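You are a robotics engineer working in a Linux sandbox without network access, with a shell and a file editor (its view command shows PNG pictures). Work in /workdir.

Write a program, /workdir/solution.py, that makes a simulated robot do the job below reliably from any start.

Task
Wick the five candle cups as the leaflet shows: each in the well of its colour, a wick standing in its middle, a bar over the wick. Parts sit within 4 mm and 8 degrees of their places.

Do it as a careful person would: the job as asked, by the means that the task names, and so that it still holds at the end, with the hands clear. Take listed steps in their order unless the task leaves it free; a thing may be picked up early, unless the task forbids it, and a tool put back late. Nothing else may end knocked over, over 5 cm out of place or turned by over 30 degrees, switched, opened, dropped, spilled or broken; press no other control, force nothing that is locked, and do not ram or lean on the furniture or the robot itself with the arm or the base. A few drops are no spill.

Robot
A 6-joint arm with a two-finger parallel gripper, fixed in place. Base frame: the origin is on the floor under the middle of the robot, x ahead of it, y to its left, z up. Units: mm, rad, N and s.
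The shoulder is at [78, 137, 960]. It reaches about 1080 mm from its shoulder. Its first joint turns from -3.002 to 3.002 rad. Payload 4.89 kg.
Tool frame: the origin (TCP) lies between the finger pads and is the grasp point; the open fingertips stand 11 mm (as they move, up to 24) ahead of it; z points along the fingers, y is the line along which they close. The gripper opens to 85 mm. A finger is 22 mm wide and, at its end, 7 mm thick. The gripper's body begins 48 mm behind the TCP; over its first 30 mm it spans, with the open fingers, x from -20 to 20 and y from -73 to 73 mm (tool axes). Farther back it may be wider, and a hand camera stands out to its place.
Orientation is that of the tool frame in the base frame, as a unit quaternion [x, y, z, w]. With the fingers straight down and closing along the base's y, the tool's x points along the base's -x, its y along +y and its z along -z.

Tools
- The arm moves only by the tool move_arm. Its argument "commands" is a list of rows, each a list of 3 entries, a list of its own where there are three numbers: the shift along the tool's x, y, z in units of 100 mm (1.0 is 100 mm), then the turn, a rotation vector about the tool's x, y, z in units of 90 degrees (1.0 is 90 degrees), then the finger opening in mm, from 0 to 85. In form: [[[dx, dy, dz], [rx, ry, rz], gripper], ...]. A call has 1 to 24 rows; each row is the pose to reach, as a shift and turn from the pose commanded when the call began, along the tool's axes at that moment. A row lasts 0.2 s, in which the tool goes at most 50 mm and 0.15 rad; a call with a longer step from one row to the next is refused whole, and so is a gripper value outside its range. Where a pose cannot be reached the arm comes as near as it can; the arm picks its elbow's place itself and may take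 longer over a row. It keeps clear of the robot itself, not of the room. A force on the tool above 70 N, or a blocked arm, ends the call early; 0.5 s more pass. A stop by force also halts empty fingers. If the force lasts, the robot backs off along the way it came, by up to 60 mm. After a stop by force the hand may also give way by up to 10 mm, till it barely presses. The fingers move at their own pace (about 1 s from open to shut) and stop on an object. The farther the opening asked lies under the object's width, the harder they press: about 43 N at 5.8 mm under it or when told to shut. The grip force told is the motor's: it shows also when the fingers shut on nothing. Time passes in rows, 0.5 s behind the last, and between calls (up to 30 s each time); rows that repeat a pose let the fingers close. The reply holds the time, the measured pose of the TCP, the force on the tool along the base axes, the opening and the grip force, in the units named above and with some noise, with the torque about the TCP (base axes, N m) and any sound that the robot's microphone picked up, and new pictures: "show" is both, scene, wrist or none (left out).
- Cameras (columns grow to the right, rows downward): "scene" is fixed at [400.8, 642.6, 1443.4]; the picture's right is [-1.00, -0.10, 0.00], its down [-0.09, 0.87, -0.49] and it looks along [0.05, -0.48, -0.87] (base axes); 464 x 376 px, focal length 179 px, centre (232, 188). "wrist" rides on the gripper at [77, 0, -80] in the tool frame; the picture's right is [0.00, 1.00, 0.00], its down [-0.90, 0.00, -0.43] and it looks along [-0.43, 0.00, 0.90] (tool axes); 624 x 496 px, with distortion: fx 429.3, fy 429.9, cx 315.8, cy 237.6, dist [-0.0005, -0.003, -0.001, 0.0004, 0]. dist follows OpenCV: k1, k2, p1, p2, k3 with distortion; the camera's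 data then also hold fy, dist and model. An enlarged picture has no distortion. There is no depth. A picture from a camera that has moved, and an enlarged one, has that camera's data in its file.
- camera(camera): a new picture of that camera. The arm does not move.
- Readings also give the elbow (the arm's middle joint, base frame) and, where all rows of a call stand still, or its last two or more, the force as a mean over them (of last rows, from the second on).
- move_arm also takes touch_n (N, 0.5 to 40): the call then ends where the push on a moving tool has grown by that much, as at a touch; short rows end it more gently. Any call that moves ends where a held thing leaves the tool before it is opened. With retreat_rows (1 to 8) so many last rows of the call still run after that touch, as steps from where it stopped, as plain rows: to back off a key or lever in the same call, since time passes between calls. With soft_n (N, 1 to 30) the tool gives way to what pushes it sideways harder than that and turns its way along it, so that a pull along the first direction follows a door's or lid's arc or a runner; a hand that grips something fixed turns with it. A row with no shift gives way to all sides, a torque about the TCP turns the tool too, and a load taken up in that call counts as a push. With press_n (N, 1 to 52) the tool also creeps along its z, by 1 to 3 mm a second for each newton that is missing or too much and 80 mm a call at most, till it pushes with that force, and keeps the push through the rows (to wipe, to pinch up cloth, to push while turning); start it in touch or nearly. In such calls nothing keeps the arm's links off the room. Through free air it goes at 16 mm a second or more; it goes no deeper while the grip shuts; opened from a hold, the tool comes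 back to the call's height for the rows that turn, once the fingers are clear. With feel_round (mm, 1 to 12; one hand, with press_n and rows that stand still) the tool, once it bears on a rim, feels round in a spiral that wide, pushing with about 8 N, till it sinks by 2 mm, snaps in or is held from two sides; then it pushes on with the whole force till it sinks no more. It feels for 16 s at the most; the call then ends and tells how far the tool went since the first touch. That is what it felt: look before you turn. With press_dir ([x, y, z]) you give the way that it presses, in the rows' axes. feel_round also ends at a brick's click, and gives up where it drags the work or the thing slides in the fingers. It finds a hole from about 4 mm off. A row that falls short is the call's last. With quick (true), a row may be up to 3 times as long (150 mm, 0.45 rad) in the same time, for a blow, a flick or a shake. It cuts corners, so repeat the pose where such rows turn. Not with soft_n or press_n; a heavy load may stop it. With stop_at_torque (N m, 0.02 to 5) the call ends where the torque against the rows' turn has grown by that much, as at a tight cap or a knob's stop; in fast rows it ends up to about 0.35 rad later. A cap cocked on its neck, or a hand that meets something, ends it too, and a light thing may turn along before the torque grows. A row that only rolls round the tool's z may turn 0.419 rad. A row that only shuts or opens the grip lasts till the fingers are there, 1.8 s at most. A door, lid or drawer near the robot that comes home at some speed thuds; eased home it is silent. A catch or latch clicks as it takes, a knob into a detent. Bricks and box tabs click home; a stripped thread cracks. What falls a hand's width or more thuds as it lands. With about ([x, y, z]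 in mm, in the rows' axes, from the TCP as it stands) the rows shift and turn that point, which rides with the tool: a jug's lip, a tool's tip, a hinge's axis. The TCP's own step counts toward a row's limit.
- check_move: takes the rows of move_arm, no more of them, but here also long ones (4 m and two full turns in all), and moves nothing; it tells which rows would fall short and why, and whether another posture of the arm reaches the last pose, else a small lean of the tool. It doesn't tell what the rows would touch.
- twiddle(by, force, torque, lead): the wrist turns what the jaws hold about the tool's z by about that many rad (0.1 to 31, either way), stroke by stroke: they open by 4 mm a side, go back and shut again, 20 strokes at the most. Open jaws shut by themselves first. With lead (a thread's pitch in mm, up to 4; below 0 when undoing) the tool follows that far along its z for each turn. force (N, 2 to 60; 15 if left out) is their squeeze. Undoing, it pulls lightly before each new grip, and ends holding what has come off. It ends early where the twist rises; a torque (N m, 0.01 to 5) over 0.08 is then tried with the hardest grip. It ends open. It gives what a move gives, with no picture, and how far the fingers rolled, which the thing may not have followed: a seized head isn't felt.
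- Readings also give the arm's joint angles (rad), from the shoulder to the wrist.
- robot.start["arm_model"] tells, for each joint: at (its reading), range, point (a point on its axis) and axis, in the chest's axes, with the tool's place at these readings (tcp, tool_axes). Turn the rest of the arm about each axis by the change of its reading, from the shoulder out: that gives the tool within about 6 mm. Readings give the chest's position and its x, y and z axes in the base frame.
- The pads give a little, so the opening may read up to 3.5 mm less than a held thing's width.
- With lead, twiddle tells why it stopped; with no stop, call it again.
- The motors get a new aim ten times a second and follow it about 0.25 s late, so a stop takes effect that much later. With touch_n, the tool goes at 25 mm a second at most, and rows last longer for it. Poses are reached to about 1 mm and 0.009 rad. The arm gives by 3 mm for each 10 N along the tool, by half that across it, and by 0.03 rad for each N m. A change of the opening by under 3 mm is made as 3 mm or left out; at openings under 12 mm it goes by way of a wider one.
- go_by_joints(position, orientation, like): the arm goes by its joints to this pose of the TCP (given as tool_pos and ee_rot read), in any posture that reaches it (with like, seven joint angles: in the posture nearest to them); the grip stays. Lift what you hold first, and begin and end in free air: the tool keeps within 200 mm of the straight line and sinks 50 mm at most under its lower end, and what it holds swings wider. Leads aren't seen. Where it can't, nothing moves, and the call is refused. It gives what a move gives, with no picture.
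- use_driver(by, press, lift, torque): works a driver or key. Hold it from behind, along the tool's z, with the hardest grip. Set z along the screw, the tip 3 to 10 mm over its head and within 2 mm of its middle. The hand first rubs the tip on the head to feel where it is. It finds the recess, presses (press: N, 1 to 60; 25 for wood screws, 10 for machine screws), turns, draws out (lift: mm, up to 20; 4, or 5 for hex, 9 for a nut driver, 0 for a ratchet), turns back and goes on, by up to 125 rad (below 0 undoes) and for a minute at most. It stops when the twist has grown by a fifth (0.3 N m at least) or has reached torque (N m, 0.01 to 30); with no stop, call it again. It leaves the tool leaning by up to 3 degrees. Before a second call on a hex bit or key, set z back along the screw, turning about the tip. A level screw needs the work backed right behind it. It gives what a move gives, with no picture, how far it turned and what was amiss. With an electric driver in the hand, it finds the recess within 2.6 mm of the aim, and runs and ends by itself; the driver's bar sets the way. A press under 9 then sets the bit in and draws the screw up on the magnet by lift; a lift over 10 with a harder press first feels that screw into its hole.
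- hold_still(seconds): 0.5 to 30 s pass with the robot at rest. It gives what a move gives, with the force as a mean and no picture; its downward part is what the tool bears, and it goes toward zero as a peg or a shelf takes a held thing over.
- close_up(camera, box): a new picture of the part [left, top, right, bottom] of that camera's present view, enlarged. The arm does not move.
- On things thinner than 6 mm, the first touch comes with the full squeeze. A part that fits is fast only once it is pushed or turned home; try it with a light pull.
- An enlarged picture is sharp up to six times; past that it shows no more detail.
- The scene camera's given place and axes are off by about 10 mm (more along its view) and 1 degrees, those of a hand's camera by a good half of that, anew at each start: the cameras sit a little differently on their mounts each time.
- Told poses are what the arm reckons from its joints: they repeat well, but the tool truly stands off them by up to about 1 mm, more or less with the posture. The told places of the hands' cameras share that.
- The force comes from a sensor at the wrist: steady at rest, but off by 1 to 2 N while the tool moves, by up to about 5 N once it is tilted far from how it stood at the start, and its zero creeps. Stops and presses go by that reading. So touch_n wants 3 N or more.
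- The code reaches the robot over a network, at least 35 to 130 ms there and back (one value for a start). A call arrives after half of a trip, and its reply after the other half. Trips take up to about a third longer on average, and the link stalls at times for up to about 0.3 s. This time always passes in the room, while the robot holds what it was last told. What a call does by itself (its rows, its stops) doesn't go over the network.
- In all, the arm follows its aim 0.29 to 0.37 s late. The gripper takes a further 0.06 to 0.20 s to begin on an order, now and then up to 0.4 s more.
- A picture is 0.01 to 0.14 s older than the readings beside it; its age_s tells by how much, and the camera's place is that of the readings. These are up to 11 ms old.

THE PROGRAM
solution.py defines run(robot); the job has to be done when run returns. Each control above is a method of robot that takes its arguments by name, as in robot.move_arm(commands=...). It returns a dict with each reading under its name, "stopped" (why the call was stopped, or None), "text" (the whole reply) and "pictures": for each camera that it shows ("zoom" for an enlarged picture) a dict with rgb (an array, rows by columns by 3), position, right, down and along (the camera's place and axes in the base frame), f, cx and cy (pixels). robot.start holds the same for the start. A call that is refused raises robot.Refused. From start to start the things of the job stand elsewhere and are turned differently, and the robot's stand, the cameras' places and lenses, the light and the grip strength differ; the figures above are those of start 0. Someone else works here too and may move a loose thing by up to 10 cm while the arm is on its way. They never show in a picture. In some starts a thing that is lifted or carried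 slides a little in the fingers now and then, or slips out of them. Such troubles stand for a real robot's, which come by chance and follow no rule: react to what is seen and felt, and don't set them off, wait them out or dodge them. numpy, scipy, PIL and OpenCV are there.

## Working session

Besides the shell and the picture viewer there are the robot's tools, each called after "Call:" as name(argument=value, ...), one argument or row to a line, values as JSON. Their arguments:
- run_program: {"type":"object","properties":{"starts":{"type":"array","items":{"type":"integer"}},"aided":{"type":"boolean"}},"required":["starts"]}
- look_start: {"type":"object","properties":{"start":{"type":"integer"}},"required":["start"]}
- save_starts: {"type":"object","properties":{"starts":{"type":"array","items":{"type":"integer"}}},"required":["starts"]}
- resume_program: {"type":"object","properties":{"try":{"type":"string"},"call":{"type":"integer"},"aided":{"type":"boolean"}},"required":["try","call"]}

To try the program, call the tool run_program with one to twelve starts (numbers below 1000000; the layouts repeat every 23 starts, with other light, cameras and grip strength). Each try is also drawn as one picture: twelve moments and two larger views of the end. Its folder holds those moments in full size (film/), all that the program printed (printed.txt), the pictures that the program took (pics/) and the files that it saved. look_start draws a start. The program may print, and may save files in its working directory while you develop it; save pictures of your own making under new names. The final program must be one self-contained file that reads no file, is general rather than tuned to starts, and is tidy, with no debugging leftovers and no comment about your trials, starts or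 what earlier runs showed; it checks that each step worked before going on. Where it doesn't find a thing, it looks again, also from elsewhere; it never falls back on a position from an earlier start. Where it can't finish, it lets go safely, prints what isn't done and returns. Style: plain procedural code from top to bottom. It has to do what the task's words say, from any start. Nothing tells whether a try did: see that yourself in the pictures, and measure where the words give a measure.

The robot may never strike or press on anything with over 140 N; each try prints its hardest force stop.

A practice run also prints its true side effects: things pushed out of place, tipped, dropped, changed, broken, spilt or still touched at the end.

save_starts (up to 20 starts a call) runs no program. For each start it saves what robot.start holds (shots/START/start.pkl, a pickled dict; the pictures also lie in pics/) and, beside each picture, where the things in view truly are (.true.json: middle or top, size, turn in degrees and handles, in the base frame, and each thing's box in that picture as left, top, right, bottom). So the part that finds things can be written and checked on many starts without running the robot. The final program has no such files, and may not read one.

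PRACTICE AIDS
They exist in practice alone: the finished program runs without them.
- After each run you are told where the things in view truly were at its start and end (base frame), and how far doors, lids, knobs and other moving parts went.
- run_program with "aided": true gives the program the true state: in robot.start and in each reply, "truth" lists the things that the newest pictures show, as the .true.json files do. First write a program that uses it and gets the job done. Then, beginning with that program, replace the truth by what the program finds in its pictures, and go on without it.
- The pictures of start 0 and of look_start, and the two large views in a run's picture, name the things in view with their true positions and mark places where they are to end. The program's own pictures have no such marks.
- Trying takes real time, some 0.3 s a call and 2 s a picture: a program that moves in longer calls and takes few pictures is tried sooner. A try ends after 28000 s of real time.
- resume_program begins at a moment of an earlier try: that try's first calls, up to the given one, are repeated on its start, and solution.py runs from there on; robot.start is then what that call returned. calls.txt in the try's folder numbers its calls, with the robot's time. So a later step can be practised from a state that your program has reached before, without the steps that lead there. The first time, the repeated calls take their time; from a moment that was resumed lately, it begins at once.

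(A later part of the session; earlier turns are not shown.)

Call:
run_program(
  starts=[184,187,193,199],
  aided=true,
)

```text
start 184: the program ran to its end; ended at 742 s after 294 calls; force stops 0; side effects: none; picture: runs/032_start184/film.png
truly, at the start (base frame, mm): pouring jig middle [405.0, 684.0, 762.0], turned 0.0 degrees; candle cup middle [72.0, 578.0, 776.0], turned -108.0 degrees; tabbed wick middle [518.0, 384.0, 780.0], turned 133.0 degrees; centring bar middle [654.0, 581.0, 763.0], turned 0.0 degrees; candle cup middle [94.0, 417.0, 773.0], turned -155.0 degrees; tabbed wick middle [645.0, 457.0, 789.0], turned 0.0 degrees; centring bar middle [755.0, 570.0, 763.0], turned 0.0 degrees; candle cup middle [210.0, 570.0, 776.0], turned 0.0 degrees; tabbed wick middle [720.0, 461.0, 789.0], turned -4.0 degrees; centring bar middle [639.0, 709.0, 755.0], turned 5.0 degrees; candle cup middle [318.0, 415.0, 772.0], turned 144.0 degrees; tabbed wick middle [604.0, 503.0, 789.0], turned -145.0 degrees; centring bar middle [764.0, 715.0, 753.0], turned -106.0 degrees; candle cup middle [449.0, 454.0, 776.0], turned -80.0 degrees; tabbed wick middle [675.0, 512.0, 789.0], turned 0.0 degrees; centring bar middle [655.0, 670.0, 763.0], turned 0.0 degrees
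truly, at the end (base frame, mm): pouring jig middle [405.0, 684.0, 762.0], turned 0.0 degrees; candle cup middle [262.0, 692.0, 790.0], turned -119.0 degrees; tabbed wick middle [547.0, 691.0, 809.0], turned -147.0 degrees; centring bar middle [262.0, 692.0, 820.0], turned 90.0 degrees; candle cup middle [333.0, 692.0, 790.0], turned 164.0 degrees; tabbed wick middle [404.0, 693.0, 809.0], turned 20.0 degrees; centring bar middle [334.0, 691.0, 820.0], turned 90.0 degrees; candle cup middle [405.0, 692.0, 790.0], turned -40.0 degrees; tabbed wick middle [477.0, 693.0, 809.0], turned 30.0 degrees; centring bar middle [548.0, 691.0, 820.0], turned 90.0 degrees; candle cup middle [477.0, 692.0, 790.0], turned -56.0 degrees; tabbed wick middle [261.0, 693.0, 809.0], turned -114.0 degrees; centring bar middle [405.0, 692.0, 820.0], turned -90.0 degrees; candle cup middle [548.0, 691.0, 790.0], turned -100.0 degrees; tabbed wick middle [333.0, 692.0, 809.0], turned 30.0 degrees; centring bar middle [477.0, 693.0, 820.0], turned -90.0 degrees
Looking again: stopped in row 7: the held thing left the tool; the commanded pose is now the measured one
Looking again: the fingers met something on their way to a bar
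Looking again: the fingers didn't close on a bar
Looking again: the fingers didn't close on a bar
Looking again: the fingers didn't close on a bar
end t=742 undone []

start 187: the program ran to its end; ended at 544 s after 229 calls; force stops 0; side effects: none; picture: runs/032_start187/film.png
truly, at the start (base frame, mm): pouring jig middle [205.0, 684.0, 762.0], turned 0.0 degrees; candle cup middle [-23.0, 447.0, 776.0], turned 81.0 degrees; centring bar middle [428.0, 585.0, 761.0], turned 48.0 degrees; candle cup middle [-61.0, 572.0, 776.0], turned -63.0 degrees; tabbed wick middle [445.0, 457.0, 789.0], turned 0.0 degrees; centring bar middle [555.0, 570.0, 763.0], turned 0.0 degrees; candle cup middle [-169.0, 564.0, 776.0], turned 39.0 degrees; tabbed wick middle [533.0, 456.0, 789.0], turned 147.0 degrees; centring bar middle [490.0, 735.0, 752.0], turned -145.0 degrees; candle cup middle [-137.0, 476.0, 776.0], turned -119.0 degrees; centring bar middle [555.0, 608.0, 763.0], turned -165.0 degrees; candle cup middle [173.0, 475.0, 776.0], turned 165.0 degrees; centring bar middle [455.0, 670.0, 763.0], turned 0.0 degrees
truly, at the end (base frame, mm): pouring jig middle [205.0, 684.0, 762.0], turned 0.0 degrees; candle cup middle [61.0, 691.0, 790.0], turned 81.0 degrees; tabbed wick middle [348.0, 692.0, 809.0], turned -166.0 degrees; centring bar middle [62.0, 691.0, 820.0], turned 89.0 degrees; candle cup middle [133.0, 692.0, 790.0], turned -53.0 degrees; tabbed wick middle [205.0, 692.0, 809.0], turned 30.0 degrees; centring bar middle [277.0, 692.0, 820.0], turned 91.0 degrees; candle cup middle [205.0, 692.0, 790.0], turned 39.0 degrees; tabbed wick middle [276.0, 693.0, 809.0], turned 175.0 degrees; centring bar middle [349.0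, 692.0, 820.0], turned 89.0 degrees; candle cup middle [277.0, 692.0, 790.0], turned -119.0 degrees; tabbed wick middle [61.0, 692.0, 809.0], turned 40.0 degrees; centring bar middle [205.0, 692.0, 820.0], turned -89.0 degrees; candle cup middle [349.0, 691.0, 790.0], turned 125.0 degrees; tabbed wick middle [133.0, 692.0, 809.0], turned 30.0 degrees; centring bar middle [134.0, 692.0, 820.0], turned -90.0 degrees
end t=544 undone []

start 193: the program ran to its end; ended at 684 s after 274 calls; force stops 0; side effects: none; picture: runs/032_start193/film.png
truly, at the start (base frame, mm): pouring jig middle [205.0, 684.0, 762.0], turned 0.0 degrees; candle cup middle [-9.0, 568.0, 776.0], turned 88.0 degrees; tabbed wick middle [376.0, 374.0, 780.0], turned 42.0 degrees; centring bar middle [455.0, 570.0, 763.0], turned 0.0 degrees; candle cup middle [142.0, 485.0, 776.0], turned -156.0 degrees; tabbed wick middle [445.0, 457.0, 789.0], turned 0.0 degrees; centring bar middle [555.0, 570.0, 763.0], turned 0.0 degrees; candle cup middle [-102.0, 437.0, 776.0], turned 81.0 degrees; tabbed wick middle [531.0, 451.0, 789.0], turned -20.0 degrees; centring bar middle [455.0, 620.0, 763.0], turned 0.0 degrees; candle cup middle [-5.0, 471.0, 776.0], turned -145.0 degrees; tabbed wick middle [415.0, 512.0, 789.0], turned 0.0 degrees; centring bar middle [582.0, 711.0, 757.0], turned 116.0 degrees; candle cup middle [-147.0, 598.0, 776.0], turned -78.0 degrees; tabbed wick middle [475.0, 512.0, 789.0], turned 0.0 degrees; centring bar middle [465.0, 733.0, 755.0], turned -12.0 degrees
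truly, at the end (base frame, mm): pouring jig middle [205.0, 684.0, 762.0], turned 0.0 degrees; candle cup middle [62.0, 691.0, 790.0], turned 88.0 degrees; tabbed wick middle [350.0, 692.0, 809.0], turned 72.0 degrees; centring bar middle [275.0, 692.0, 820.0], turned -90.0 degrees; candle cup middle [133.0, 692.0, 790.0], turned -116.0 degrees; tabbed wick middle [205.0, 693.0, 809.0], turned 27.0 degrees; centring bar middle [206.0, 693.0, 820.0], turned 90.0 degrees; candle cup middle [205.0, 692.0, 790.0], turned 91.0 degrees; tabbed wick middle [277.0, 693.0, 809.0], turned 13.0 degrees; centring bar middle [62.0, 692.0, 820.0], turned 90.0 degrees; candle cup middle [277.0, 693.0, 790.0], turned -124.0 degrees; tabbed wick middle [61.0, 692.0, 809.0], turned 39.0 degrees; centring bar middle [349.0, 691.0, 820.0], turned 90.0 degrees; candle cup middle [349.0, 692.0, 790.0], turned -157.0 degrees; tabbed wick middle [133.0, 693.0, 809.0], turned 22.0 degrees; centring bar middle [134.0, 692.0, 820.0], turned -91.0 degrees
Looking again: stopped in row 4: the held thing left the tool; the commanded pose is now the measured one
Looking again: stopped in row 4: the held thing left the tool; the commanded pose is now the measured one
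end t=684 undone []

start 199: the program ran to its end; ended at 546 s after 223 calls; force stops 0; side effects: none; picture: runs/032_start199/film.png
truly, at the start (base frame, mm): pouring jig middle [255.0, 684.0, 762.0], turned 0.0 degrees; candle cup middle [-124.0, 571.0, 776.0], turned 68.0 degrees; tabbed wick middle [469.0, 382.0, 780.0], turned -104.0 degrees; centring bar middle [480.0, 561.0, 762.0], turned -148.0 degrees; candle cup middle [139.0, 559.0, 776.0], turned -137.0 degrees; tabbed wick middle [495.0, 457.0, 789.0], turned 0.0 degrees; centring bar middle [605.0, 570.0, 763.0], turned 0.0 degrees; candle cup middle [60.0, 570.0, 776.0], turned 0.0 degrees; tabbed wick middle [555.0, 457.0, 789.0], turned 0.0 degrees; centring bar middle [576.0, 717.0, 755.0], turned 23.0 degrees; candle cup middle [-95.0, 441.0, 776.0], turned -95.0 degrees; tabbed wick middle [465.0, 512.0, 789.0], turned 0.0 degrees; centring bar middle [605.0, 620.0, 763.0], turned 0.0 degrees; candle cup middle [-32.0, 553.0, 776.0], turned -94.0 degrees; tabbed wick middle [525.0, 512.0, 789.0], turned 0.0 degrees; centring bar middle [571.0, 667.0, 761.0], turned 164.0 degrees
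truly, at the end (base frame, mm): pouring jig middle [255.0, 684.0, 762.0], turned 0.0 degrees; candle cup middle [111.0, 691.0, 790.0], turned 38.0 degrees; tabbed wick middle [399.0, 693.0, 809.0], turned -84.0 degrees; centring bar middle [114.0, 691.0, 820.0], turned -90.0 degrees; candle cup middle [183.0, 692.0, 790.0], turned -118.0 degrees; tabbed wick middle [255.0, 693.0, 809.0], turned 30.0 degrees; centring bar middle [328.0, 692.0, 820.0], turned 90.0 degrees; candle cup middle [255.0, 693.0, 790.0], turned 21.0 degrees; tabbed wick middle [327.0, 693.0, 809.0], turned 30.0 degrees; centring bar middle [399.0, 693.0, 820.0], turned 90.0 degrees; candle cup middle [327.0, 692.0, 790.0], turned -166.0 degrees; tabbed wick middle [112.0, 692.0, 809.0], turned 40.0 degrees; centring bar middle [255.0, 692.0, 820.0], turned 90.0 degrees; candle cup middle [399.0, 692.0, 790.0], turned -154.0 degrees; tabbed wick middle [183.0, 692.0, 809.0], turned 29.0 degrees; centring bar middle [183.0, 692.0, 820.0], turned 90.0 degrees
Looking again: stopped in row 5: the held thing left the tool; the commanded pose is now the measured one
end t=546 undone []
```

```bash
cd /workdir; F() { grep -v ' stock \|parts:\|in cup\|   well\|mouth vote\|target \| hold ' runs/$1/log.txt | cut -c1-175; }; for r in 032_start187 032_start193 032_start199; do F $r | grep -A9 "STAGED" | grep -v "grip missed\|  pick bar mark"; echo; done;  F 032_start184 | sed -n '/STAGED/,$p' | head -75
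```

```text
 135   322s STAGED OFFSET
 137   327s   put missed 1.1 off [0.1 0.6] force [-0.3, -0.3, 0.9] stopped in row 3: the force on the tool 
 140   331s     left bar mark 0.78 d [3.1 0.4 0. ] rot [ 0.   0.  -0.1] vs truth [-2.7  1.3 -0.8] tilt 0/0
 141   334s     left bar mark 0.66 d [3.2 0.1 0. ] rot [0. 0. 0.] vs truth [-2.7  1.  -0.8] tilt 0/0
 147   354s INSPECT 0
 150   364s pick bar [454.  671.6 760.7] tilt 0 -> well 1 1 cost 4 grip 16/34 lean 0 askew [0. 0. 0.]
 157   381s   put missed 0.9 off [0.2 0.1] force [-0.2, -0.2, 1.0] stopped in row 3: the force on the tool 
 160   386s     left bar mark 0.64 d [0.8 0.3 0. ] rot [-0.  -0.1 -0.1] vs truth [-2.1  1.3 -0.8] tilt 0/0
--
 177   428s STAGED OFFSET
 179   432s   put missed 0.6 off [1.3 0.2] force [-0.4, -0.4, 1.1] stopped in row 3: the force on the tool 
 182   436s     left bar mark 0.67 d [-3.4  0.6  0. ] rot [-0. -0. -0.] vs truth [-1.3  1.8 -0.8] tilt 0/0
 183   439s     left bar mark 0.69 d [-3.6  0.6  0. ] rot [-0.  -0.1 -0. ] vs truth [-1.4  1.8 -0.8] tilt 0/0
 189   457s INSPECT 3
 192   468s pick bar [488.9 736.7 750.2] tilt 10 -> well 4 4 cost 10 grip 66/84 lean 11 askew [ 0. -0.  0.]
 200   486s   put missed 1.1 off [0.4 0.7] force [0.4, 0.0, 1.1] stopped in row 3: the force on the tool 
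 203   491s     left bar mark 0.69 d [0.4 0.6 0. ] rot [-0.  -0.1 -0.1] vs truth [-1.4  2.  -0.8] tilt 0/0

 145   354s STAGED OFFSET
 147   359s   put missed 0.1 off [-0.4  0.3] force [0.0, -0.2, 0.8] stopped in row 3: the force on the tool 
 150   363s     left bar mark 0.61 d [ 3.  -0.1  0. ] rot [-0.  -0.   0.1] vs truth [-0.8 -0.3 -0.7] tilt 0/0
 151   366s     left bar mark 0.62 d [ 2.9 -0.1 -0. ] rot [-0.  -0.   0.1] vs truth [-1.  -0.3 -0.7] tilt 0/0
 157   384s INSPECT 0
 160   394s pick bar [454.9 569.1 761.9] tilt 0 -> well 1 1 cost 2 grip 16/34 lean 0 askew [0. 0. 0.]
 166   407s STOP stopped in row 4: the held thing left the tool; the commanded pose is now the measured one [454.9, 570.2, 892.1] 9.2
 166   408s TROUBLE [455.  569.7 892. ] stopped in row 4: the held thing left the tool; the commanded pose is now the measured one
--
 222   557s STAGED OFFSET
 224   561s   put missed -0.3 off [0.2 0.6] force [0.0, 0.1, 0.7] stopped in row 3: the force on the tool 
 227   566s     left bar mark 0.81 d [-4.1  0.5 -0. ] rot [-0.   0.1 -0.1] vs truth [-1.  -0.7 -0.7] tilt 0/0
 228   568s     left bar mark 0.76 d [-4.   0.3 -0.1] rot [-0.5  0.9  0.1] vs truth [-0.9 -0.9 -0.8] tilt 1/0
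 234   589s INSPECT 0
 237   599s pick bar [295.  499.2 756.8] tilt 90 -> well 3 3 cost 54 grip 66/84 lean 55 askew [0. 0. 0.]
 245   621s   put missed 0.4 off [-0.2 -0.4] force [0.3, 0.1, 0.9] stopped in row 3: the force on the tool 
 248   625s     left bar mark 0.80 d [-2.1 -0.4 -0. ] rot [ 0.   0.1 -0. ] vs truth [-0.  -1.5 -0.7] tilt 0/0

 135   324s STAGED OFFSET
 137   328s   put missed 0.7 off [-0.6 -0. ] force [0.2, 0.3, 1.3] stopped in row 3: the force on the tool 
 140   332s     left bar mark 0.79 d [ 2.2 -0.3  0. ] rot [-0.   0.1 -0.1] vs truth [-1.3 -0.9 -1.2] tilt 0/0
 140   332s pick bar [570.7 667.3 760. ] tilt 23 -> well 1 1 cost 8 grip 16/34 lean 23 askew [0. 0. 0.]
 147   350s STOP stopped in row 5: the held thing left the tool; the commanded pose is now the measured one [546.3, 628.5, 897.7] 8.8
 147   351s TROUBLE [545.9 627.9 897.8] stopped in row 5: the held thing left the tool; the commanded pose is now the measured one
 152   361s pick bar [567.8 646.9 760. ] tilt 16 -> well 1 1 cost 8 grip 16/34 lean 16 askew [0. 0. 0.]
--
 182   445s STAGED OFFSET
 184   449s   put missed 0.2 off [ 0.5 -0.4] force [0.9, 0.2, 1.1] stopped in row 3: the force on the tool 
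 187   454s     left bar mark 0.70 d [-3.5 -0.3  0. ] rot [0.  0.  0.1] vs truth [ 0.1 -1.9 -1.2] tilt 0/0
 188   456s     left bar mark 0.64 d [-3.6 -0.3  0. ] rot [ 0.  -0.   0.1] vs truth [-0.  -1.9 -1.2] tilt 0/0
 194   475s INSPECT 3
 197   485s pick bar [575.2 715.1 753.9] tilt 0 -> well 4 4 cost 4 grip 16/34 lean 0 askew [0. 0. 0.]
 205   506s   put missed 0.7 off [0.7 0.4] force [0.0, -0.2, 0.6] stopped in row 3: the force on the tool 
 208   511s     left bar mark 0.68 d [0.9 0.6 0. ] rot [ 0. -0.  0.] vs truth [ 0.5 -2.  -1.2] tilt 0/0

 163   410s STAGED OFFSET
 165   414s   put missed -0.1 off [0.  0.4] force [-0.1, 0.0, 0.8] stopped in row 3: the force on the tool 
 168   419s     left bar mark 0.63 d [3.3 0.2 0. ] rot [ 0.  -0.  -0.1] vs truth [ 0.4  0.3 -0.3] tilt 0/0
 169   421s     left bar mark 0.58 d [3.  0.2 0. ] rot [-0.  -0.  -0.1] vs truth [ 0.2  0.3 -0.3] tilt 0/0
 175   440s INSPECT 0
 178   450s pick bar [641.2 710.2 753. ] tilt 0 -> well 1 1 cost 20 grip 16/25 lean 0 askew [0. 0. 0.]
 179   455s     pick bar mark 0.82 d [-2.3 -1.7  0.3] rot [ 0.   1.6 -0.1] vs truth [-0.1 -0.5 -1.7] tilt 1/0
 179   455s pick bar [638.9 708.5 753.3] tilt 1 -> well 1 1 cost 15 grip 16/34 lean 13 askew [ 0. -0.  0.]
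 181   464s     pick bar mark 0.61 d [3.6 0.8 0.1] rot [-0.  -1.3 -0.7] vs truth [ 3.5  0.3 -1.6] tilt 0/0
 183   466s TROUBLE [619.9 707.  781.5] the fingers met something on their way to a bar
 187   475s pick bar [755.9 569.5 762.3] tilt 0 -> well 1 1 cost 6 grip 16/34 lean 15 askew [ 0. -0.  0.]
 188   480s     pick bar mark 0.65 d [ 0.6 -0.1  0. ] rot [-0.  -0.2 -0.1] vs truth [ 1.5 -0.6 -0.7] tilt 0/0
 191   484s   grip missed -0.1 gap 15.9 force 26 None
 194   494s   put missed 0.2 off [-0.1  0.8] force [-0.2, -0.8, 1.5] stopped in row 3: the force on the tool 
 197   499s     left bar mark 0.74 d [ 0.8 -0.  -0. ] rot [ 0.  -0.  -0.1] vs truth [ 0.9  0.9 -0.3] tilt 0/0
 197   499s pick bar [764.7 714.6 753. ] tilt 4 -> well 2 2 cost 24 grip 16/34 lean 30 askew [0. 0. 0.]
 198   503s     pick bar mark 0.86 d [ 0.4  0.4 -0.1] rot [-0.   0.6 -0.3] vs truth [ 1.1 -0.1 -0.1] tilt 5/5
 201   507s   grip missed 0.6 gap 15.9 force 27 None
 204   516s   put missed 0.4 off [ 0.  -0.1] force [-0.3, -0.4, 1.7] stopped in row 3: the force on the tool 
 207   520s     left bar mark 0.88 d [ 0.2 -0.1 -0. ] rot [ 0. -0.  0.] vs truth [ 1.4 -0.3 -0.3] tilt 0/0
 207   520s pick bar [266.4 692.2 819.7] tilt 0 -> well 0 0 cost 7 grip 66/84 lean 0 askew [0. 0. 0.]
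 208   526s     pick bar mark 0.81 d [-0.5 -0.2 -0. ] rot [-0.4  0.5  0.1] vs truth [ 0.9  0.  -0.4] tilt 1/0
 211   530s   grip missed 0.4 gap 65.9 force 19 None
 212   532s STAGED OFFSET
 214   537s   put missed 0.4 off [0.5 0.8] force [-0.4, 0.2, 0.9] stopped in row 3: the force on the tool 
 217   541s     left bar mark 0.84 d [-4.3  1.   0. ] rot [-0.   0.  -0.1] vs truth [-0.1  0.1 -0.3] tilt 0/0
 218   544s     left bar mark 0.79 d [-4.1  0.8  0. ] rot [-0.   0.  -0.1] vs truth [-0.  -0.  -0.3] tilt 0/0
 225   566s INSPECT 0
 228   576s pick bar [495.8 498.7 754.9] tilt 0 -> well 3 3 cost 0 grip 16/34 lean 0 askew [0. 0. 0.]
 229   581s     pick bar mark 0.74 d [ 0.   0.3 -0.1] rot [ 0.   0.2 -0.1] vs truth [ 0.8  0.  -0.2] tilt 0/0
 232   585s   grip missed -0.4 gap 15.9 force 26 None
 235   593s   put missed -0.1 off [0.  1.4] force [-0.4, -0.1, 0.8] stopped in row 3: the force on the tool 
 238   597s     left bar mark 0.70 d [ 0.1  0.9 -0. ] rot [-0.  -0.   0.1] vs truth [ 1.2 -0.4 -0.3] tilt 0/0
 238   597s pick bar [640.  708.5 755.1] tilt 0 -> well 4 4 cost 58 grip 16/69 lean 15 askew [ 0. -0. 50.]
 239   600s     pick bar mark 0.82 d [0.2 0.4 0. ] rot [-0.   0.2 -0. ] vs truth [ 1.2 -0.1  0.1] tilt 0/0
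 242   604s   LAG 9.5 0.7
 242   604s   grip missed -0.4 gap 5.5 force 3 None
 243   607s TROUBLE [652.  706.9 787.6] the fingers didn't close on a bar
 244   608s   LAG 9.5 0.6
 248   618s pick bar [642.2 698.9 754.7] tilt 0 -> well 4 4 cost 37 grip 16/45 lean 0 askew [  0.   0. -25.]
 249   633s     pick bar mark 0.79 d [-0.3 -0.2 -0. ] rot [-0.   0.1 -0.1] vs truth [ 0.8 -0.3 -0.3] tilt 0/0
 252   636s   grip missed -0.1 gap 22.9 force 31 None
 253   638s TROUBLE [626.5 701.6 779.4] the fingers didn't close on a bar
 257   651s pick bar [641.6 701.8 755.2] tilt 0 -> well 4 4 cost 36 grip 16/45 lean 0 askew [  0.   0. -25.]
 258   657s     pick bar mark 0.70 d [-0.2  0.3 -0.1] rot [-0.   0.3 -0.6] vs truth [0.3 0.1 0.2] tilt 1/0
 261   660s   LAG 4.9 0.9
 261   660s   grip missed -0.3 gap 23.7 force 32 None
 262   662s TROUBLE [626.8 708.5 779.6] the fingers didn't close on a bar
 266   672s pick bar [259.2 693.1 819.7] tilt 0 -> well 0 0 cost 9 grip 66/84 lean 0 askew [0. 0. 0.]
 267   677s     pick bar mark 0.88 d [-0.5 -0.1 -0. ] rot [ 0.   0.1 -0. ] vs truth [ 0.7  0.  -0.3] tilt 0/0
 270   682s   grip missed 0.1 gap 65.9 force 19 None
 273   689s   put missed 0.2 off [-0.   0.3] force [-0.3, 0.4, 0.8] stopped in row 3: the force on the tool 
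 276   693s     left bar mark 0.84 d [-0.2  0.4  0. ] rot [-0.  0. -0.] vs truth [-0.   0.5 -0.3] tilt 0/0
 276   693s pick bar [641.6 706.  755.1] tilt 0 -> well 4 4 cost 31 grip 16/45 lean 14 askew [-0. -0. 25.]
 277   698s     pick bar mark 0.75 d [-0.3  0.2  0. ] rot [ 0.  -0.9  0.3] vs truth [ 0.2 -0.7  0.1] tilt 1/0
 280   702s   grip missed 0.5 gap 15.9 force 21 None
 285   719s   put missed -0.7 off [-0.3  0.3] force [-0.3, 0.5, 1.3] stopped in row 3: the force on the tool 
 288   723s     left bar mark 0.76 d [-0.1 -0.2 -0. ] rot [0.  0.  0.1] vs truth [ 2.1  0.3 -0.3] tilt 0/0
 294   742s END undone [] cpu 86 MB 318
```

```bash
cd /workdir; ls; wc -l src/*.py; ls runs | tail -20
```

```text
pics
runs
shots
solution.py
src
start0
tmp
  281 src/a_shapes.py
  315 src/b_vision.py
  298 src/c_find.py
  246 src/d_motion.py
  212 src/e_plan.py
  201 src/f_look.py
  341 src/g_job.py
   77 src/z_debug.py
 1971 total
030_start157
030_start158
030_start159
030_start160
031_start161
031_start162
031_start163
031_start165
031_start167
031_start168
031_start170
031_start173
031_start175
031_start177
031_start180
031_start183
032_start184
032_start187
032_start193
032_start199
```

```bash
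cd /workdir; cat src/e_plan.py
```

```text
# ---------------------------------------------------------------- choosing how to take and set down a part

# How far from its seat a part may be seen; a cup that is down in its well can't truly be off by much.
SEAT_LEEWAY = {"cup": 6, "wick": 3.5, "bar": 3}


def grip(base, tip, pitch, width, cost, roll=0, yaw=0):
    """Holds in a part's frame: the fingertips' middle at `tip`, the hand pitched about the closing line.

    The hand may come down rolled or yawed against the part; the closing fingers then turn the part true.
    """
    pose = base @ shift(*tip) @ pointing_down(0, pitch) @ shift(0, 0, -fingertip(width))
    askew = shift(tip[0], 0, 0) @ turn(Z, yaw) @ turn(X, roll) @ shift(-tip[0], 0, 0) @ pose
    spanned = (width + 22 * abs(np.sin(np.radians(yaw)))) / np.cos(np.radians(yaw))
    return [Record(pose=pose, approach=askew, yaw=yaw, width=width, opening=min(spanned + play, 85),
                   cost=cost + extra) for play, extra in ((18, 0), (9, 6))]


def bar_grips(pitch, sine, cosine):
    """Holds by the ends, across the width and across the thickness."""
    holds, pointing, sideways = [], -np.array([sine, 0, cosine]), np.array([-cosine, 0, sine])
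    for (overlap, cost), x in itertools.product(((8.5, 4), (6.5, 10)), (0, 6, -6)):
        depth = overlap - 8 * abs(sine) - 6 * abs(cosine)
        holds += grip(turn(Z, 90), depth * pointing + x * sideways, pitch, 66, cost + abs(x))
    for x, cost, thickness in ((0, 0, 8), (16, 5, 8), (-16, 5, 8), (30, 45, 12), (-30, 45, 12)):
        if abs(pitch) > 45:
            break
        tip = np.array((x, 0, (-2.5 if pitch else -0.8) + 11 * abs(sine)))
        for yaw in (0, 25, -25, 50, -50) if abs(x) < 20 else (0,):
            holds += grip(np.eye(4), tip, pitch, 16, cost + 0.6 * abs(yaw), yaw=yaw)
            holds += grip(turn(X, 180), tip - (2 if pitch else 3.5) * Z, pitch, 16, cost + 10 + 0.6 * abs(yaw),
                          yaw=yaw)
        for sign in (1, -1):
            holds += grip(np.eye(4), tip - Z, pitch, 16, cost + 28, roll=15 * sign)
            on_side = shift(0, 0, 6 - thickness / 2) @ turn(X, 90 * sign)
            for roll, yaw in ((0, 0), (15, 0), (-15, 0), (0, 30), (0, -30)):
                holds += grip(on_side, tip, pitch, thickness, cost + 15 + abs(roll + yaw), roll, yaw)
    return holds


def cup_grips(pitch, sine, cosine):
    """Holds across a cup, and between the foot and the rim of a lying one."""
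    holds = grip(np.eye(4), (-10 * sine, 0, 3.5 * cosine), pitch, 52, 0)
    for yaw in (90, -90) if pitch == 0 else ():
        holds += grip(turn(Y, -90) @ turn(Z, yaw), 8 * Z, 0, 55, 20)
    return holds


def wick_grips(pitch, cosine):
    """Holds at the top of a standing wick, and across the rod of a lying one."""
    holds = grip(np.eye(4), 25 * Z, pitch, 3.5, 0) if abs(pitch) <= 35 else []
    if -90 <= pitch <= -25 or pitch == 90:
        for along, depth, cost in ((-2, 4.3, 10), (-17, 4.3, 22), (-2, 1.3, 70)):
            holds += grip(np.eye(4), (np.sign(pitch) * (11 * cosine - depth), 0, along), pitch, 3.5, cost)
    return holds


@lru_cache(maxsize=None)
def grips(kind):
    """All holds for a kind of part, the plainest first."""
    holds = []
    for pitch in (0, 15, -15, 25, -25, 35, -35, 45, -45, 60, -60, 90, -90, 120, -120, 135, -135, 150, -150, 180):
        sine, cosine = np.sin(np.radians(pitch)), np.cos(np.radians(pitch))
        if kind == "bar":
            holds += bar_grips(pitch, sine, cosine)
        if kind == "cup":
            holds += cup_grips(pitch, sine, cosine)
        if kind == "wick":
            holds += wick_grips(pitch, cosine)
    return sorted(holds, key=lambda hold: hold.cost + (lean(hold.pose) / 15) ** 2)


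def turned(kind, pose):
    """The poses that look the same as this one."""
    return [pose @ turn(Z, yaw) for yaw in range(0, 360, 180 if kind == "bar" else 10)]


def easiest(world, bodies, poses, hand, hold, bound):
    """Among (cost, pose) of a part, the one that is easiest for the hand at `hand` in the part's frame."""
    options = []
    for extra, pose in poses:
        tool = pose @ hand
        cost = extra + (lean(tool) / 10) ** 2
        if cost < bound and lean(tool) < 67 and abs(tool[2, 1]) < 0.65:
            spare = min(reach_left(world, backed_off(tool, height), ARM_FOLDED) for height in (0, 70))
            roll = roll_of(world, tool)
            if spare > 8 and abs(roll) < ROLL_LIMIT:
                options.append((cost + max(0, 40 - spare) / 5 + 0.6 * abs(roll + 0.5), len(options), pose))
    best = bound, None
    for cost, _, pose in sorted(options):
        tight = 0
        for height, gap in ((0, hold.opening), (0, hold.width), (25, hold.opening), (55, hold.opening)):
            if cost + tight < best[0]:
                tight = max(tight, crowding(world, bodies, backed_off(pose @ hand, height), gap))
        if cost + tight < best[0]:
            best = cost + tight, pose
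    return best


def seat(world, kind, well):
    """Where a part of this kind belongs at a well."""
    if kind == "cup":
        return world.jig @ shift(*WELLS[well]) @ shift(0, 0, 27.5 - WELL_DEPTH)
    cup = seat(world, "cup", well)
    return cup @ shift(0, 0, CUP_FLOOR + 12.5) if kind == "wick" else cup @ shift(0, 0, 29.5) @ turn(Z, 90)


def sits_rightly(kind, pose, place):
    skew = angle(pose[:3, 0], place[:3, 0]) if kind == "bar" else 0
    return distance(pose, place) < SEAT_LEEWAY[kind] and angle(pose[:3, 2], Z) < 6 and min(skew, 180 - skew) < 6


def seated(world, kind, well):
    """The part that sits rightly at this well, or None."""
    place = seat(world, kind, well)
    for part in world.parts:
        if part.kind == kind and part.colour in (None, well) and sits_rightly(kind, part.pose, place):
            return part
    return None


def resting(world, kind, spot, attitude):
    """The pose of a part in this attitude a little above a spot on the board."""
    pose = world.board @ shift(*spot) @ attitude
    return shift(0, 0, world.board[2, 3] - extent(kind, pose)[0] + (4 if kind == "bar" else 1)) @ pose


def free_spot(world, part):
    """The spot on the board that is farthest from all else, where a part can be set down for a new hold."""
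    spots, bodies = grid(range(-240, 121, 30), (-85, -55, -25), [0]), obstacles(world, part)
    points = carry(world.board, spots + 15 * Z)
    free = np.min([gap_to(body, points) for body in bodies], axis=0)
    return spots[np.argmax(np.minimum(free, 130) - 0.03 * norm(points - part.pose[:3, 3], axis=1))]


def destinations(world, part, well):
    """Where a part may be brought, the best first: to its seat, or onto the board upright, lying or as it is.

    Each is given as the well (or None), the poses with their costs, and the solids around them.
    """
    kind = part.kind
    if well is not None:
        place, under = seat(world, kind, well), [seated(world, other, well) for other in KINDS[:KINDS.index(kind)]]
        rim = [solid(seat(world, "cup", well), (0, 0, 27.5), 26, wall=3.7, margin=0.3, comfort=0)] if under else []
        yield (well, [(0, tipped(pose, 8) if kind == "wick" else pose) for pose in turned(kind, place)],
               close_to(obstacles(world, part, *under), place[:3, 3], 380) + rim)
    spot = free_spot(world, part)
    bodies = close_to(obstacles(world, part), carry(world.board, spot), 380)
    tilts = [(0, turn(X, 0))] + {"bar": [(6, turn(X, 25)), (6, turn(X, -25))],
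                                 "cup": [(12, turn(Y, 15)), (12, turn(Y, -15))], "wick": []}[kind]
    headings = (90, 270, 60, 120, 240, 300, 0, 180) if kind == "bar" else range(0, 360, 30)
    yield None, [(cost, resting(world, kind, spot, turn(Z, yaw) @ tilt))
                 for cost, tilt in tilts for yaw in headings], bodies
    over = {"bar": [turn(Z, 90) @ turn(X, 90), turn(Z, 90) @ turn(X, -90)],
            "cup": [turn(Y, 90), turn(Y, -90)], "wick": [turn(Y, 96), turn(Y, -96)]}[kind]
    yield None, [(0, resting(world, kind, spot, turn(Z, yaw) @ lying)) for lying in over for yaw in (0, 180)], bodies
    yield None, [(0, resting(world, kind, spot, frame(world.board[:3, :3].T @ part.pose[:3, :3])))], bodies


def misgiving(part, tool):
    """A cost for coming at a part in a way that has failed before."""
    return 50 * sum(angle(tool[:3, 2], failed[:3, 2]) < 18 and angle(tool[:3, 1], failed[:3, 1]) < 25
                    for failed in part.failed_tools)


def is_hemmed_in(world, bodies, bar, hold):
    """Whether a hold that turns a bar on the ground would push it against something."""
    if not hold.yaw:
        return False
    points = carry(bar @ hold.approach @ inv(hold.pose), EDGES["bar"][:, :3])
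    gaps = [points[:, 2] - ground(world, points)] + [gap_to(body, points) for body in bodies]
    return np.min(gaps) < -2.3


def plan_pick(world, part, well, tight=False):
    """The easiest hold that brings a part to a well, or else to where it is easier to take; or None.

    In a tight plan the hold is shallower, and the hand may come closer than usual to the things around.
    """
    here = [Record(**{**vars(body), "margin": 0.6 * body.margin - 1.4 if tight else body.margin})
            for body in close_to(obstacles(world, part), part.pose[:3, 3], 380)]
    start = part.pose if part.kind == "bar" else about_axis(part.pose[:3, 3], part.pose[:3, 2])
    poses, holds = turned(part.kind, shift(0, 0, 2 if tight else 0) @ start), grips(part.kind)
    for target, goals, there in destinations(world, part, well):
        best, possible = Record(cost=150, hold=None), []
        for hold in holds:
            starts = [(hold.cost + misgiving(part, pose @ hold.approach), pose) for pose in poses]
            cost, pose = easiest(world, here, starts, hold.approach, hold, best.cost)
            if pose is not None and not is_hemmed_in(world, here, pose, hold):
                possible.append(hold)
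                put_cost, goal = easiest(world, there, goals, hold.pose, hold, best.cost - cost)
                if goal is not None:
                    best = Record(cost=cost + put_cost, hold=hold, tool=pose @ hold.approach, well=target)
        if best.hold:
            return best
        holds = possible
    return None


def plan_put(world, well):
    """The well (or None) and the pose to bring the held part to, as it now sits in the hand.

    Where nothing else suits, it goes onto the board as it hangs from a hand that points down.
    """
    for target, goals, there in destinations(world, world.held, well):
        raised = [(cost + 30, shift(0, 0, 4) @ pose) for cost, pose in goals if target is None]
        _, goal = easiest(world, there, goals + raised, inv(world.in_hand), world.hold, 150)
        if goal is not None:
            return target, goal
    tool = rolled(world, carry(world.board, free_spot(world, world.held)), -Z, 0)
    return None, shift(0, 0, world.board[2, 3] - underside(world, tool)) @ tool @ world.in_hand
```

```bash
cd /workdir; cat src/g_job.py
```

```text
# ---------------------------------------------------------------- taking and setting down

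# How far over its seat a part is held for the look before it goes in, and how far over it begins to go in.
LOOK_HEIGHT = {"cup": 58, "wick": 66, "bar": 52}
ENTRY_HEIGHT = {"cup": WELL_DEPTH, "wick": 48, "bar": CUP_FLOOR + 25}
MOST_FAILURES = 7


def aside(world, tool, way):
    """The pose, shifted level along the fingers' closing line: toward the robot, or below 0 away from it."""
    side = unit(tool[:3, 1] * (1, 1, 0))
    return shift(*side * way * np.copysign(1, side @ (world.shoulder - tool[:3, 3]))) @ tool


def past_bar(world, tool):
    """The pose, shifted across the held bar, so that the camera sees what lies under it."""
    if abs(world.in_hand[1, 0]) < 0.7:
        return aside(world, tool, 32)
    return shift(*-30 * unit(tool[:3, 0] * (1, 1, 0))) @ tool


def approach(world, part, plan, leeway):
    """Go over a part, see it from there and correct the plan; tells whether the plan is still good."""
    world.opening = plan.hold.opening
    rise = extent(part.kind, part.pose)[1] + 16 - underside(world, plan.tool)
    if part.kind == "bar" and part.pose[2, 3] > world.jig[2, 3] + 30:
        rise += 25
    view = travel(world, within_reach(world, backed_off(plan.tool, rise)))
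    pose, mark = refit(world, [view], part, part.pose)
    dbg(world, 'pick', view, part.kind, pose, mark, part.pose) #D
    if mark < ACCEPT[part.kind]:
        raise Trouble(f"a {part.kind} isn't where it was")
    change = twist_of(inv(part.pose) @ pose)
    plan.tool, part.pose = pose @ inv(part.pose) @ plan.tool, pose
    if norm(change[3:5]) > 1:
        raise Trouble(f"a {part.kind} lies the other way round")
    grounded = crowding(world, [], shift(0, 0, 3) @ plan.tool, world.opening) == np.inf
    if norm(change[:3]) > 2.5 * leeway or norm(change[3:]) > 0.1 * leeway or grounded:
        return False
    if not can_pass(world, [plan.tool, within_reach(world, backed_off(plan.tool, 130))]):
        raise Trouble(f"the arm doesn't get at a {part.kind} this way")
    return True


def close_on(world, part, plan):
    """Go down to a part and shut the fingers on it."""
    over = backed_off(plan.tool, world.tool[2, 3] - plan.tool[2, 3] - 6)
    missed = feel_down(world, [over, plan.tool], 4)
    if missed > 2.5:
        raise Trouble(f"the fingers met something on their way to a {part.kind}")
    if world.reply["stopped"]:
        move(world, [shift(0, 0, 1) @ world.tool])
    set_opening(world, plan.hold.width - 7)
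    log('  grip missed %.1f gap %.1f force %.0f' % (missed, world.gap, world.reply["grasp_force"]), world.reply["stopped"]) #D
    if not is_holding(world, plan.hold.width):
        set_opening(world, plan.hold.opening)
        raise Trouble(f"the fingers didn't close on a {part.kind}")


def pick(world, part, well):
    """Take a part, with a hold that suits its way to the well; gives the well, or None if none does."""
    if part.kind == "cup" and abs(part.pose[2, 2]) < 0.7:
        look_for_mouth(world, part)
    for attempt in range(4):
        plan = plan_pick(world, part, well) or plan_pick(world, part, well, tight=True)
        if plan is None:
            raise Trouble(f"no way to hold a {part.kind}")
        log('pick', part.kind, part.pose[:3, 3], 'tilt %d -> well' % angle(part.pose[:3, 2], Z), well, plan.well, 'cost %d grip %d/%d lean %d askew' % (plan.cost, plan.hold.width, plan.hold.opening, lean(plan.tool)), np.degrees(twist_of(plan.hold.approach @ inv(plan.hold.pose))[3:])) #D
        try:
            if approach(world, part, plan, leeway=1 + attempt / 2):
                close_on(world, part, plan)
                break
            if attempt == 3:
                raise Trouble(f"the views of a {part.kind} don't agree")
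        except Trouble:
            part.failed_tools.append(plan.tool)
            raise
    forget(world, part)
    part.failed_tools, error = [], (inv(world.tool) @ plan.tool)[:3, 3]
    world.held, world.hold, world.in_hand = part, plan.hold, shift(error[0], 0, error[2]) @ inv(plan.hold.pose)
    return plan.well


def find_held(world, view):
    """The held part's pose in the tool's frame, or None; it may have slid or swung between the pads."""
    kind, expected = world.held.kind, view.tool @ world.in_hand
    pivot, axes = view.tool @ shift(0, 0, fingertip(world.gap) - 7), view.tool[:3, :3].T
    pose = fit([view], kind, expected, slack=(1, 1, 0.3, 0.02, 0.02, 0.02) if kind == "wick" else LOOSE)
    mark = score([view], kind, pose) if kind == "wick" and distance(pose, expected) < 1.5 else 0
    for pitches, reach, enough, lead in (((0,), 4, 1, 0.04), (span(48, 6), 14, 0.6, 0.12)):
        if mark < enough:
            guesses = [pivot @ turn(Y, pitch) @ inv(pivot) @ expected for pitch in pitches]
            found = best_fit([view], kind, guesses, grid(span(reach, 1), [0], span(reach, 1)) @ axes, 2,
                             slack=(2, 2, 2, 0.05, 0.05, 0.05))
            if found[1] > mark + lead:
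                pose, mark = found
    dbg(world, 'hold', view, kind, pose, mark, expected) #D
    return inv(view.tool) @ pose if mark > 0.42 else None


def measure_entry(world, view, well, misses):
    """Where the held part has to go in at a well, and where it has to end: two level shifts from its seat.

    One view can't tell for sure that a wick leans, so a bar is aimed at a leaning one only after a miss.
    """
    kind = world.held.kind
    hide_held(world, view)
    place = seat(world, kind, well)
    if kind == "cup":
        views = screened([view], obstacles(world)[1:], place[:3, 3], 200)
        jig, mark = best_fit(views, "jig", [world.jig], grid(span(4, 1), span(4, 1), [0]), 1.5, slack=FLAT)
        entry = end = carry(jig, WELLS[well])
        dbg(world, 'jig', views[0], 'jig', jig, mark, world.jig) #D
    else:
        cup, mark = refit_cup(world, [view], well)
        dbg(world, 'target', view, 'cup', cup, mark, seat(world, "cup", well)) #D
        entry = end = cup[:3, 3]
    if kind == "bar":
        wick, wick_mark = refit_in_cup(world, [view], cup, seated(world, "wick", well))
        dbg(world, 'target', view, 'wick', wick, wick_mark, seated(world, "wick", well).pose) #D
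        mark = min(mark, wick_mark)
        if misses == 1 or angle(wick[:3, 2], Z) < 1:
            entry = carry(wick, 40 * Z)
        if 'truth' in world.reply: end = dbg_offset(world, end) #D
    if mark < 0.35:
        raise Trouble(f"the place for the {kind} isn't as it was")
    return [shift(*(point - place[:3, 3])[:2], 0) for point in (entry, end)]


def insert(world, view, well, goal, misses):
    """Lower the held part into its seat, and tell whether it got there.

    A wick comes down tipped and a little short, and then slides until the tab's low edge meets the wall
    of the recess in the cup's floor.
    """
    kind, hand = world.held.kind, inv(world.in_hand)
    entry, end = [offset @ goal @ shift(-1.7 if kind == "wick" else 0, 0, 0) @ hand
                  for offset in measure_entry(world, view, well, misses)]
    above, near = [shift(0, 0, height) @ entry for height in (LOOK_HEIGHT[kind] - 4, ENTRY_HEIGHT[kind] + 10)]
    move_freely(world, [above, above, near], step=25)
    path = [shift(0, 0, ENTRY_HEIGHT[kind] - 8) @ entry, shift(0, 0, -3) @ end]
    missed = feel_down(world, path, 8 if kind == "cup" else 3) - 3
    log('  put missed %.1f' % missed, 'off', (world.tool[:3, 3] - path[-1][:3, 3])[:2], 'force', world.reply['force'], short(world.reply["stopped"])) #D
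    if missed > (5 if kind == "wick" else 2.5):
        move_freely(world, [shift(0, 0, LOOK_HEIGHT[kind] - missed) @ world.tool], step=20)
        return False
    if kind == "wick":
        home = shift(*3.7 * goal[:2, 0], missed) @ end
        move(world, [home, home], step=1.5, touch_n=4)
        log('  slid off', (world.tool[:3, 3] - home[:3, 3]), 'force', world.reply['force'], short(world.reply["stopped"])) #D
    return True


def shows_wick(world, views, well):
    """Whether one of the views shows the wick of a well standing in its place."""
    wick = seated(world, "wick", well)
    return any(refit_in_cup(world, [view], seat(world, "cup", well), wick)[1] > 0.5 for view in views)


def check_seat(world, part, well):
    """Tell from above whether the part sits rightly, from one side and if in doubt from the other too.

    A bar is measured against its cup and has to have its wick through it; a wick that doesn't show
    there is no longer counted on.
    """
    above, place, views = world.tool, seat(world, part.kind, well), []
    world.opening = 85
    for way in (32, -32):
        views.append(move_freely(world, [aside(world, above, way)], step=12, picture=True))
        if part.kind == "wick":
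            part.pose, mark = refit_in_cup(world, views, seat(world, "cup", well), part)
        else:
            part.pose, mark = refit(world, views, part, place)
        if part.kind == "bar":
            cup, cup_mark = refit_cup(world, views, well)
            if cup_mark > 0.35:
                part.pose = shift(*(place - cup)[:2, 3], 0) @ part.pose
        dbg(world, 'left', views[-1], part.kind, part.pose, mark, place) #D
        threaded = part.kind != "bar" or shows_wick(world, views[-1:], well)
        if threaded and mark > ACCEPT[part.kind] and seated(world, part.kind, well):
            return True
    if part.kind == "bar" and not shows_wick(world, views + close_views(world, well), well):
        forget(world, seated(world, "wick", well))
    return False


def put(world, well):
    """Set the held part into its seat at a well, or else onto the board, and see how it came to rest."""
    part, kind, misses = world.held, world.held.kind, 0
    for attempt in range(8):
        target, goal = plan_put(world, well if attempt < 5 else None)
        hover = shift(0, 0, 40 if target is None else LOOK_HEIGHT[kind]) @ goal @ inv(world.in_hand)
        view = travel(world, past_bar(world, hover) if kind == "bar" and target is not None else hover)
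        if not is_holding(world, world.hold.width):
            raise Trouble(f"the {kind} has slipped out")
        thought, seen = world.in_hand, find_held(world, view)
        if seen is not None:
            world.in_hand, change = seen, twist_of(inv(thought) @ seen)
            if (norm(change[:3]) > 3.5 or norm(change[3:]) > 0.09) and attempt < 7:
                continue
        if target is None:
            feel_down(world, [shift(0, 0, -12) @ goal @ inv(world.in_hand)], 3)
            break
        if seen is None:
            well = None
            continue
        if insert(world, view, target, goal, misses):
            break
        misses += 1
        if misses == 3:
            raise Trouble(f"the {kind} doesn't go in")
    part.pose = world.tool @ world.in_hand
    let_go(world)
    world.parts.append(part)
    move_freely(world, [backed_off(world.tool, 8), aloft(world, world.tool, 12)], step=30)
    if target is None or not check_seat(world, part, target):
        part.failures += 1
        look_around(world, part.pose[:3, 3])


# ---------------------------------------------------------------- the job

def open_wells(world, kind):
    """The wells that are ready for a part of this kind and don't have it yet, the farthest first."""
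    before = KINDS[:KINDS.index(kind)]
    wells = [well for well in ALL_WELLS
             if not seated(world, kind, well) and all(seated(world, other, well) for other in before)]
    return sorted(wells, key=lambda well: carry(inv(world.board) @ world.jig, WELLS[well])[0])


def strays(world, kind, well):
    """The parts at a well that are in the way of one of this kind, the uppermost kind first."""
    return [part for other in KINDS[KINDS.index(kind):][::-1] for part in world.parts
            if part.kind == other and level_distance(part.pose, seat(world, "cup", well)) < 34]


def next_move(world, kind):
    """The part to take next and its well (None: out of the way), or None if there is nothing to be done.

    Parts that gave no trouble go first; among them the high-lying ones, which may rest on others.
    """
    done, choices = [seated(world, kind, well) for well in ALL_WELLS], []
    loose = [part for part in world.parts if part.kind == kind and not among(part, done)]
    for rank, well in enumerate(open_wells(world, kind)):
        suited = [part for part in loose if part.colour in (None, well)]
        for part in strays(world, kind, well)[:1] or suited:
            if part.failures < MOST_FAILURES:
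                remoteness = distance(part.pose, world.jig) - 10 * part.pose[2, 3]
                cost = part.failures + is_covered(world, part), rank, remoteness
                choices.append((cost, part, well if among(part, suited) else None))
    return min(choices, key=lambda choice: choice[0])[1:] if choices else None


def carry_out(world, part, well):
    """Take a part and bring it to a well or out of the way; after a trouble, look and go on."""
    for attempt in range(5):
        try:
            if not world.held:
                well = pick(world, part, well)
            ready = attempt < 2 and well in open_wells(world, part.kind) and not strays(world, part.kind, well)
            put(world, well if ready else None)
        except Trouble as trouble:
            print(f"Looking again: {trouble}")
            log('TROUBLE', world.tool[:3, 3], trouble) #D
            part.failures += 1
            place = world.tool if world.held or world.reply["stopped"] else part.pose
            back_off(world)
            look_around(world, place[:3, 3])
        if not world.held:
            return
    raise Trouble(f"the {part.kind} can't be set down")


def undone(world):
    return [(kind, well) for kind in KINDS for well in ALL_WELLS if not seated(world, kind, well)]


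def do_step(world, kind):
    """Give every well that is ready for it a part of this kind, and check the result."""
    searches = iter((SURVEY + JIG_VIEWS, WIDER_SURVEY, SURVEY + JIG_VIEWS))
    for _ in range(25):
        if not open_wells(world, kind):
            break
        chosen = next_move(world, kind)
        if chosen:
            carry_out(world, *chosen)
            continue
        places = next(searches, None)
        if places is None:
            break
        take_stock(world, look(world, places))
        for well in ALL_WELLS:
            if open_wells(world, kind) and not next_move(world, kind):
                inspect(world, well)
    look_at_jig(world)


def do_job(world):
    """Do the steps in their order; go back to an earlier one if its result doesn't hold."""
    rounds = dict.fromkeys(KINDS, 0)
    while True:
        due = [kind for kind in KINDS if open_wells(world, kind) and rounds[kind] < 3]
        if not due:
            return
        rounds[due[0]] += 1
        do_step(world, due[0])


def withdraw(world):
    """Set down what is still held, and raise the open hand clear of everything."""
    if world.held:
        spot = carry(world.board, free_spot(world, world.held))
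        over = aloft(world, shift(*(spot - (world.tool @ world.in_hand)[:3, 3])[:2], 0) @ world.tool)
        move(world, [aloft(world, world.tool), over])
        feel_down(world, [shift(0, 0, spot[2] - underside(world, world.tool)) @ world.tool], 3)
        let_go(world)
    move(world, [aloft(world, world.tool, 100)], step=25)


def run(robot):
    start = robot.start
    start = dbg_start(robot) #D
    shoulder = np.add(start["chest position"], start["arm_model"]["point"][0])
    world = Record(robot=robot, shoulder=shoulder, camera_place=told_place(start), mount=np.eye(4),
                   offset=np.zeros(3), opening=85, parts=[], held=None)
    take_reply(world, start)
    dbg_begin(world) #D
    try:
        find_workplace(world)
    except (Trouble, robot.Refused) as trouble:
        print(f"Not done: all cups, wicks and bars; {trouble}")
        return
    try:
        do_job(world)
    except (Trouble, robot.Refused) as trouble:
        print(f"Stopped: {trouble}")
    withdraw(world)
    for kind, well in undone(world):
        print(f"Not done: the {kind} at well {well + 1}.")
    dbg_end(world) #D
```

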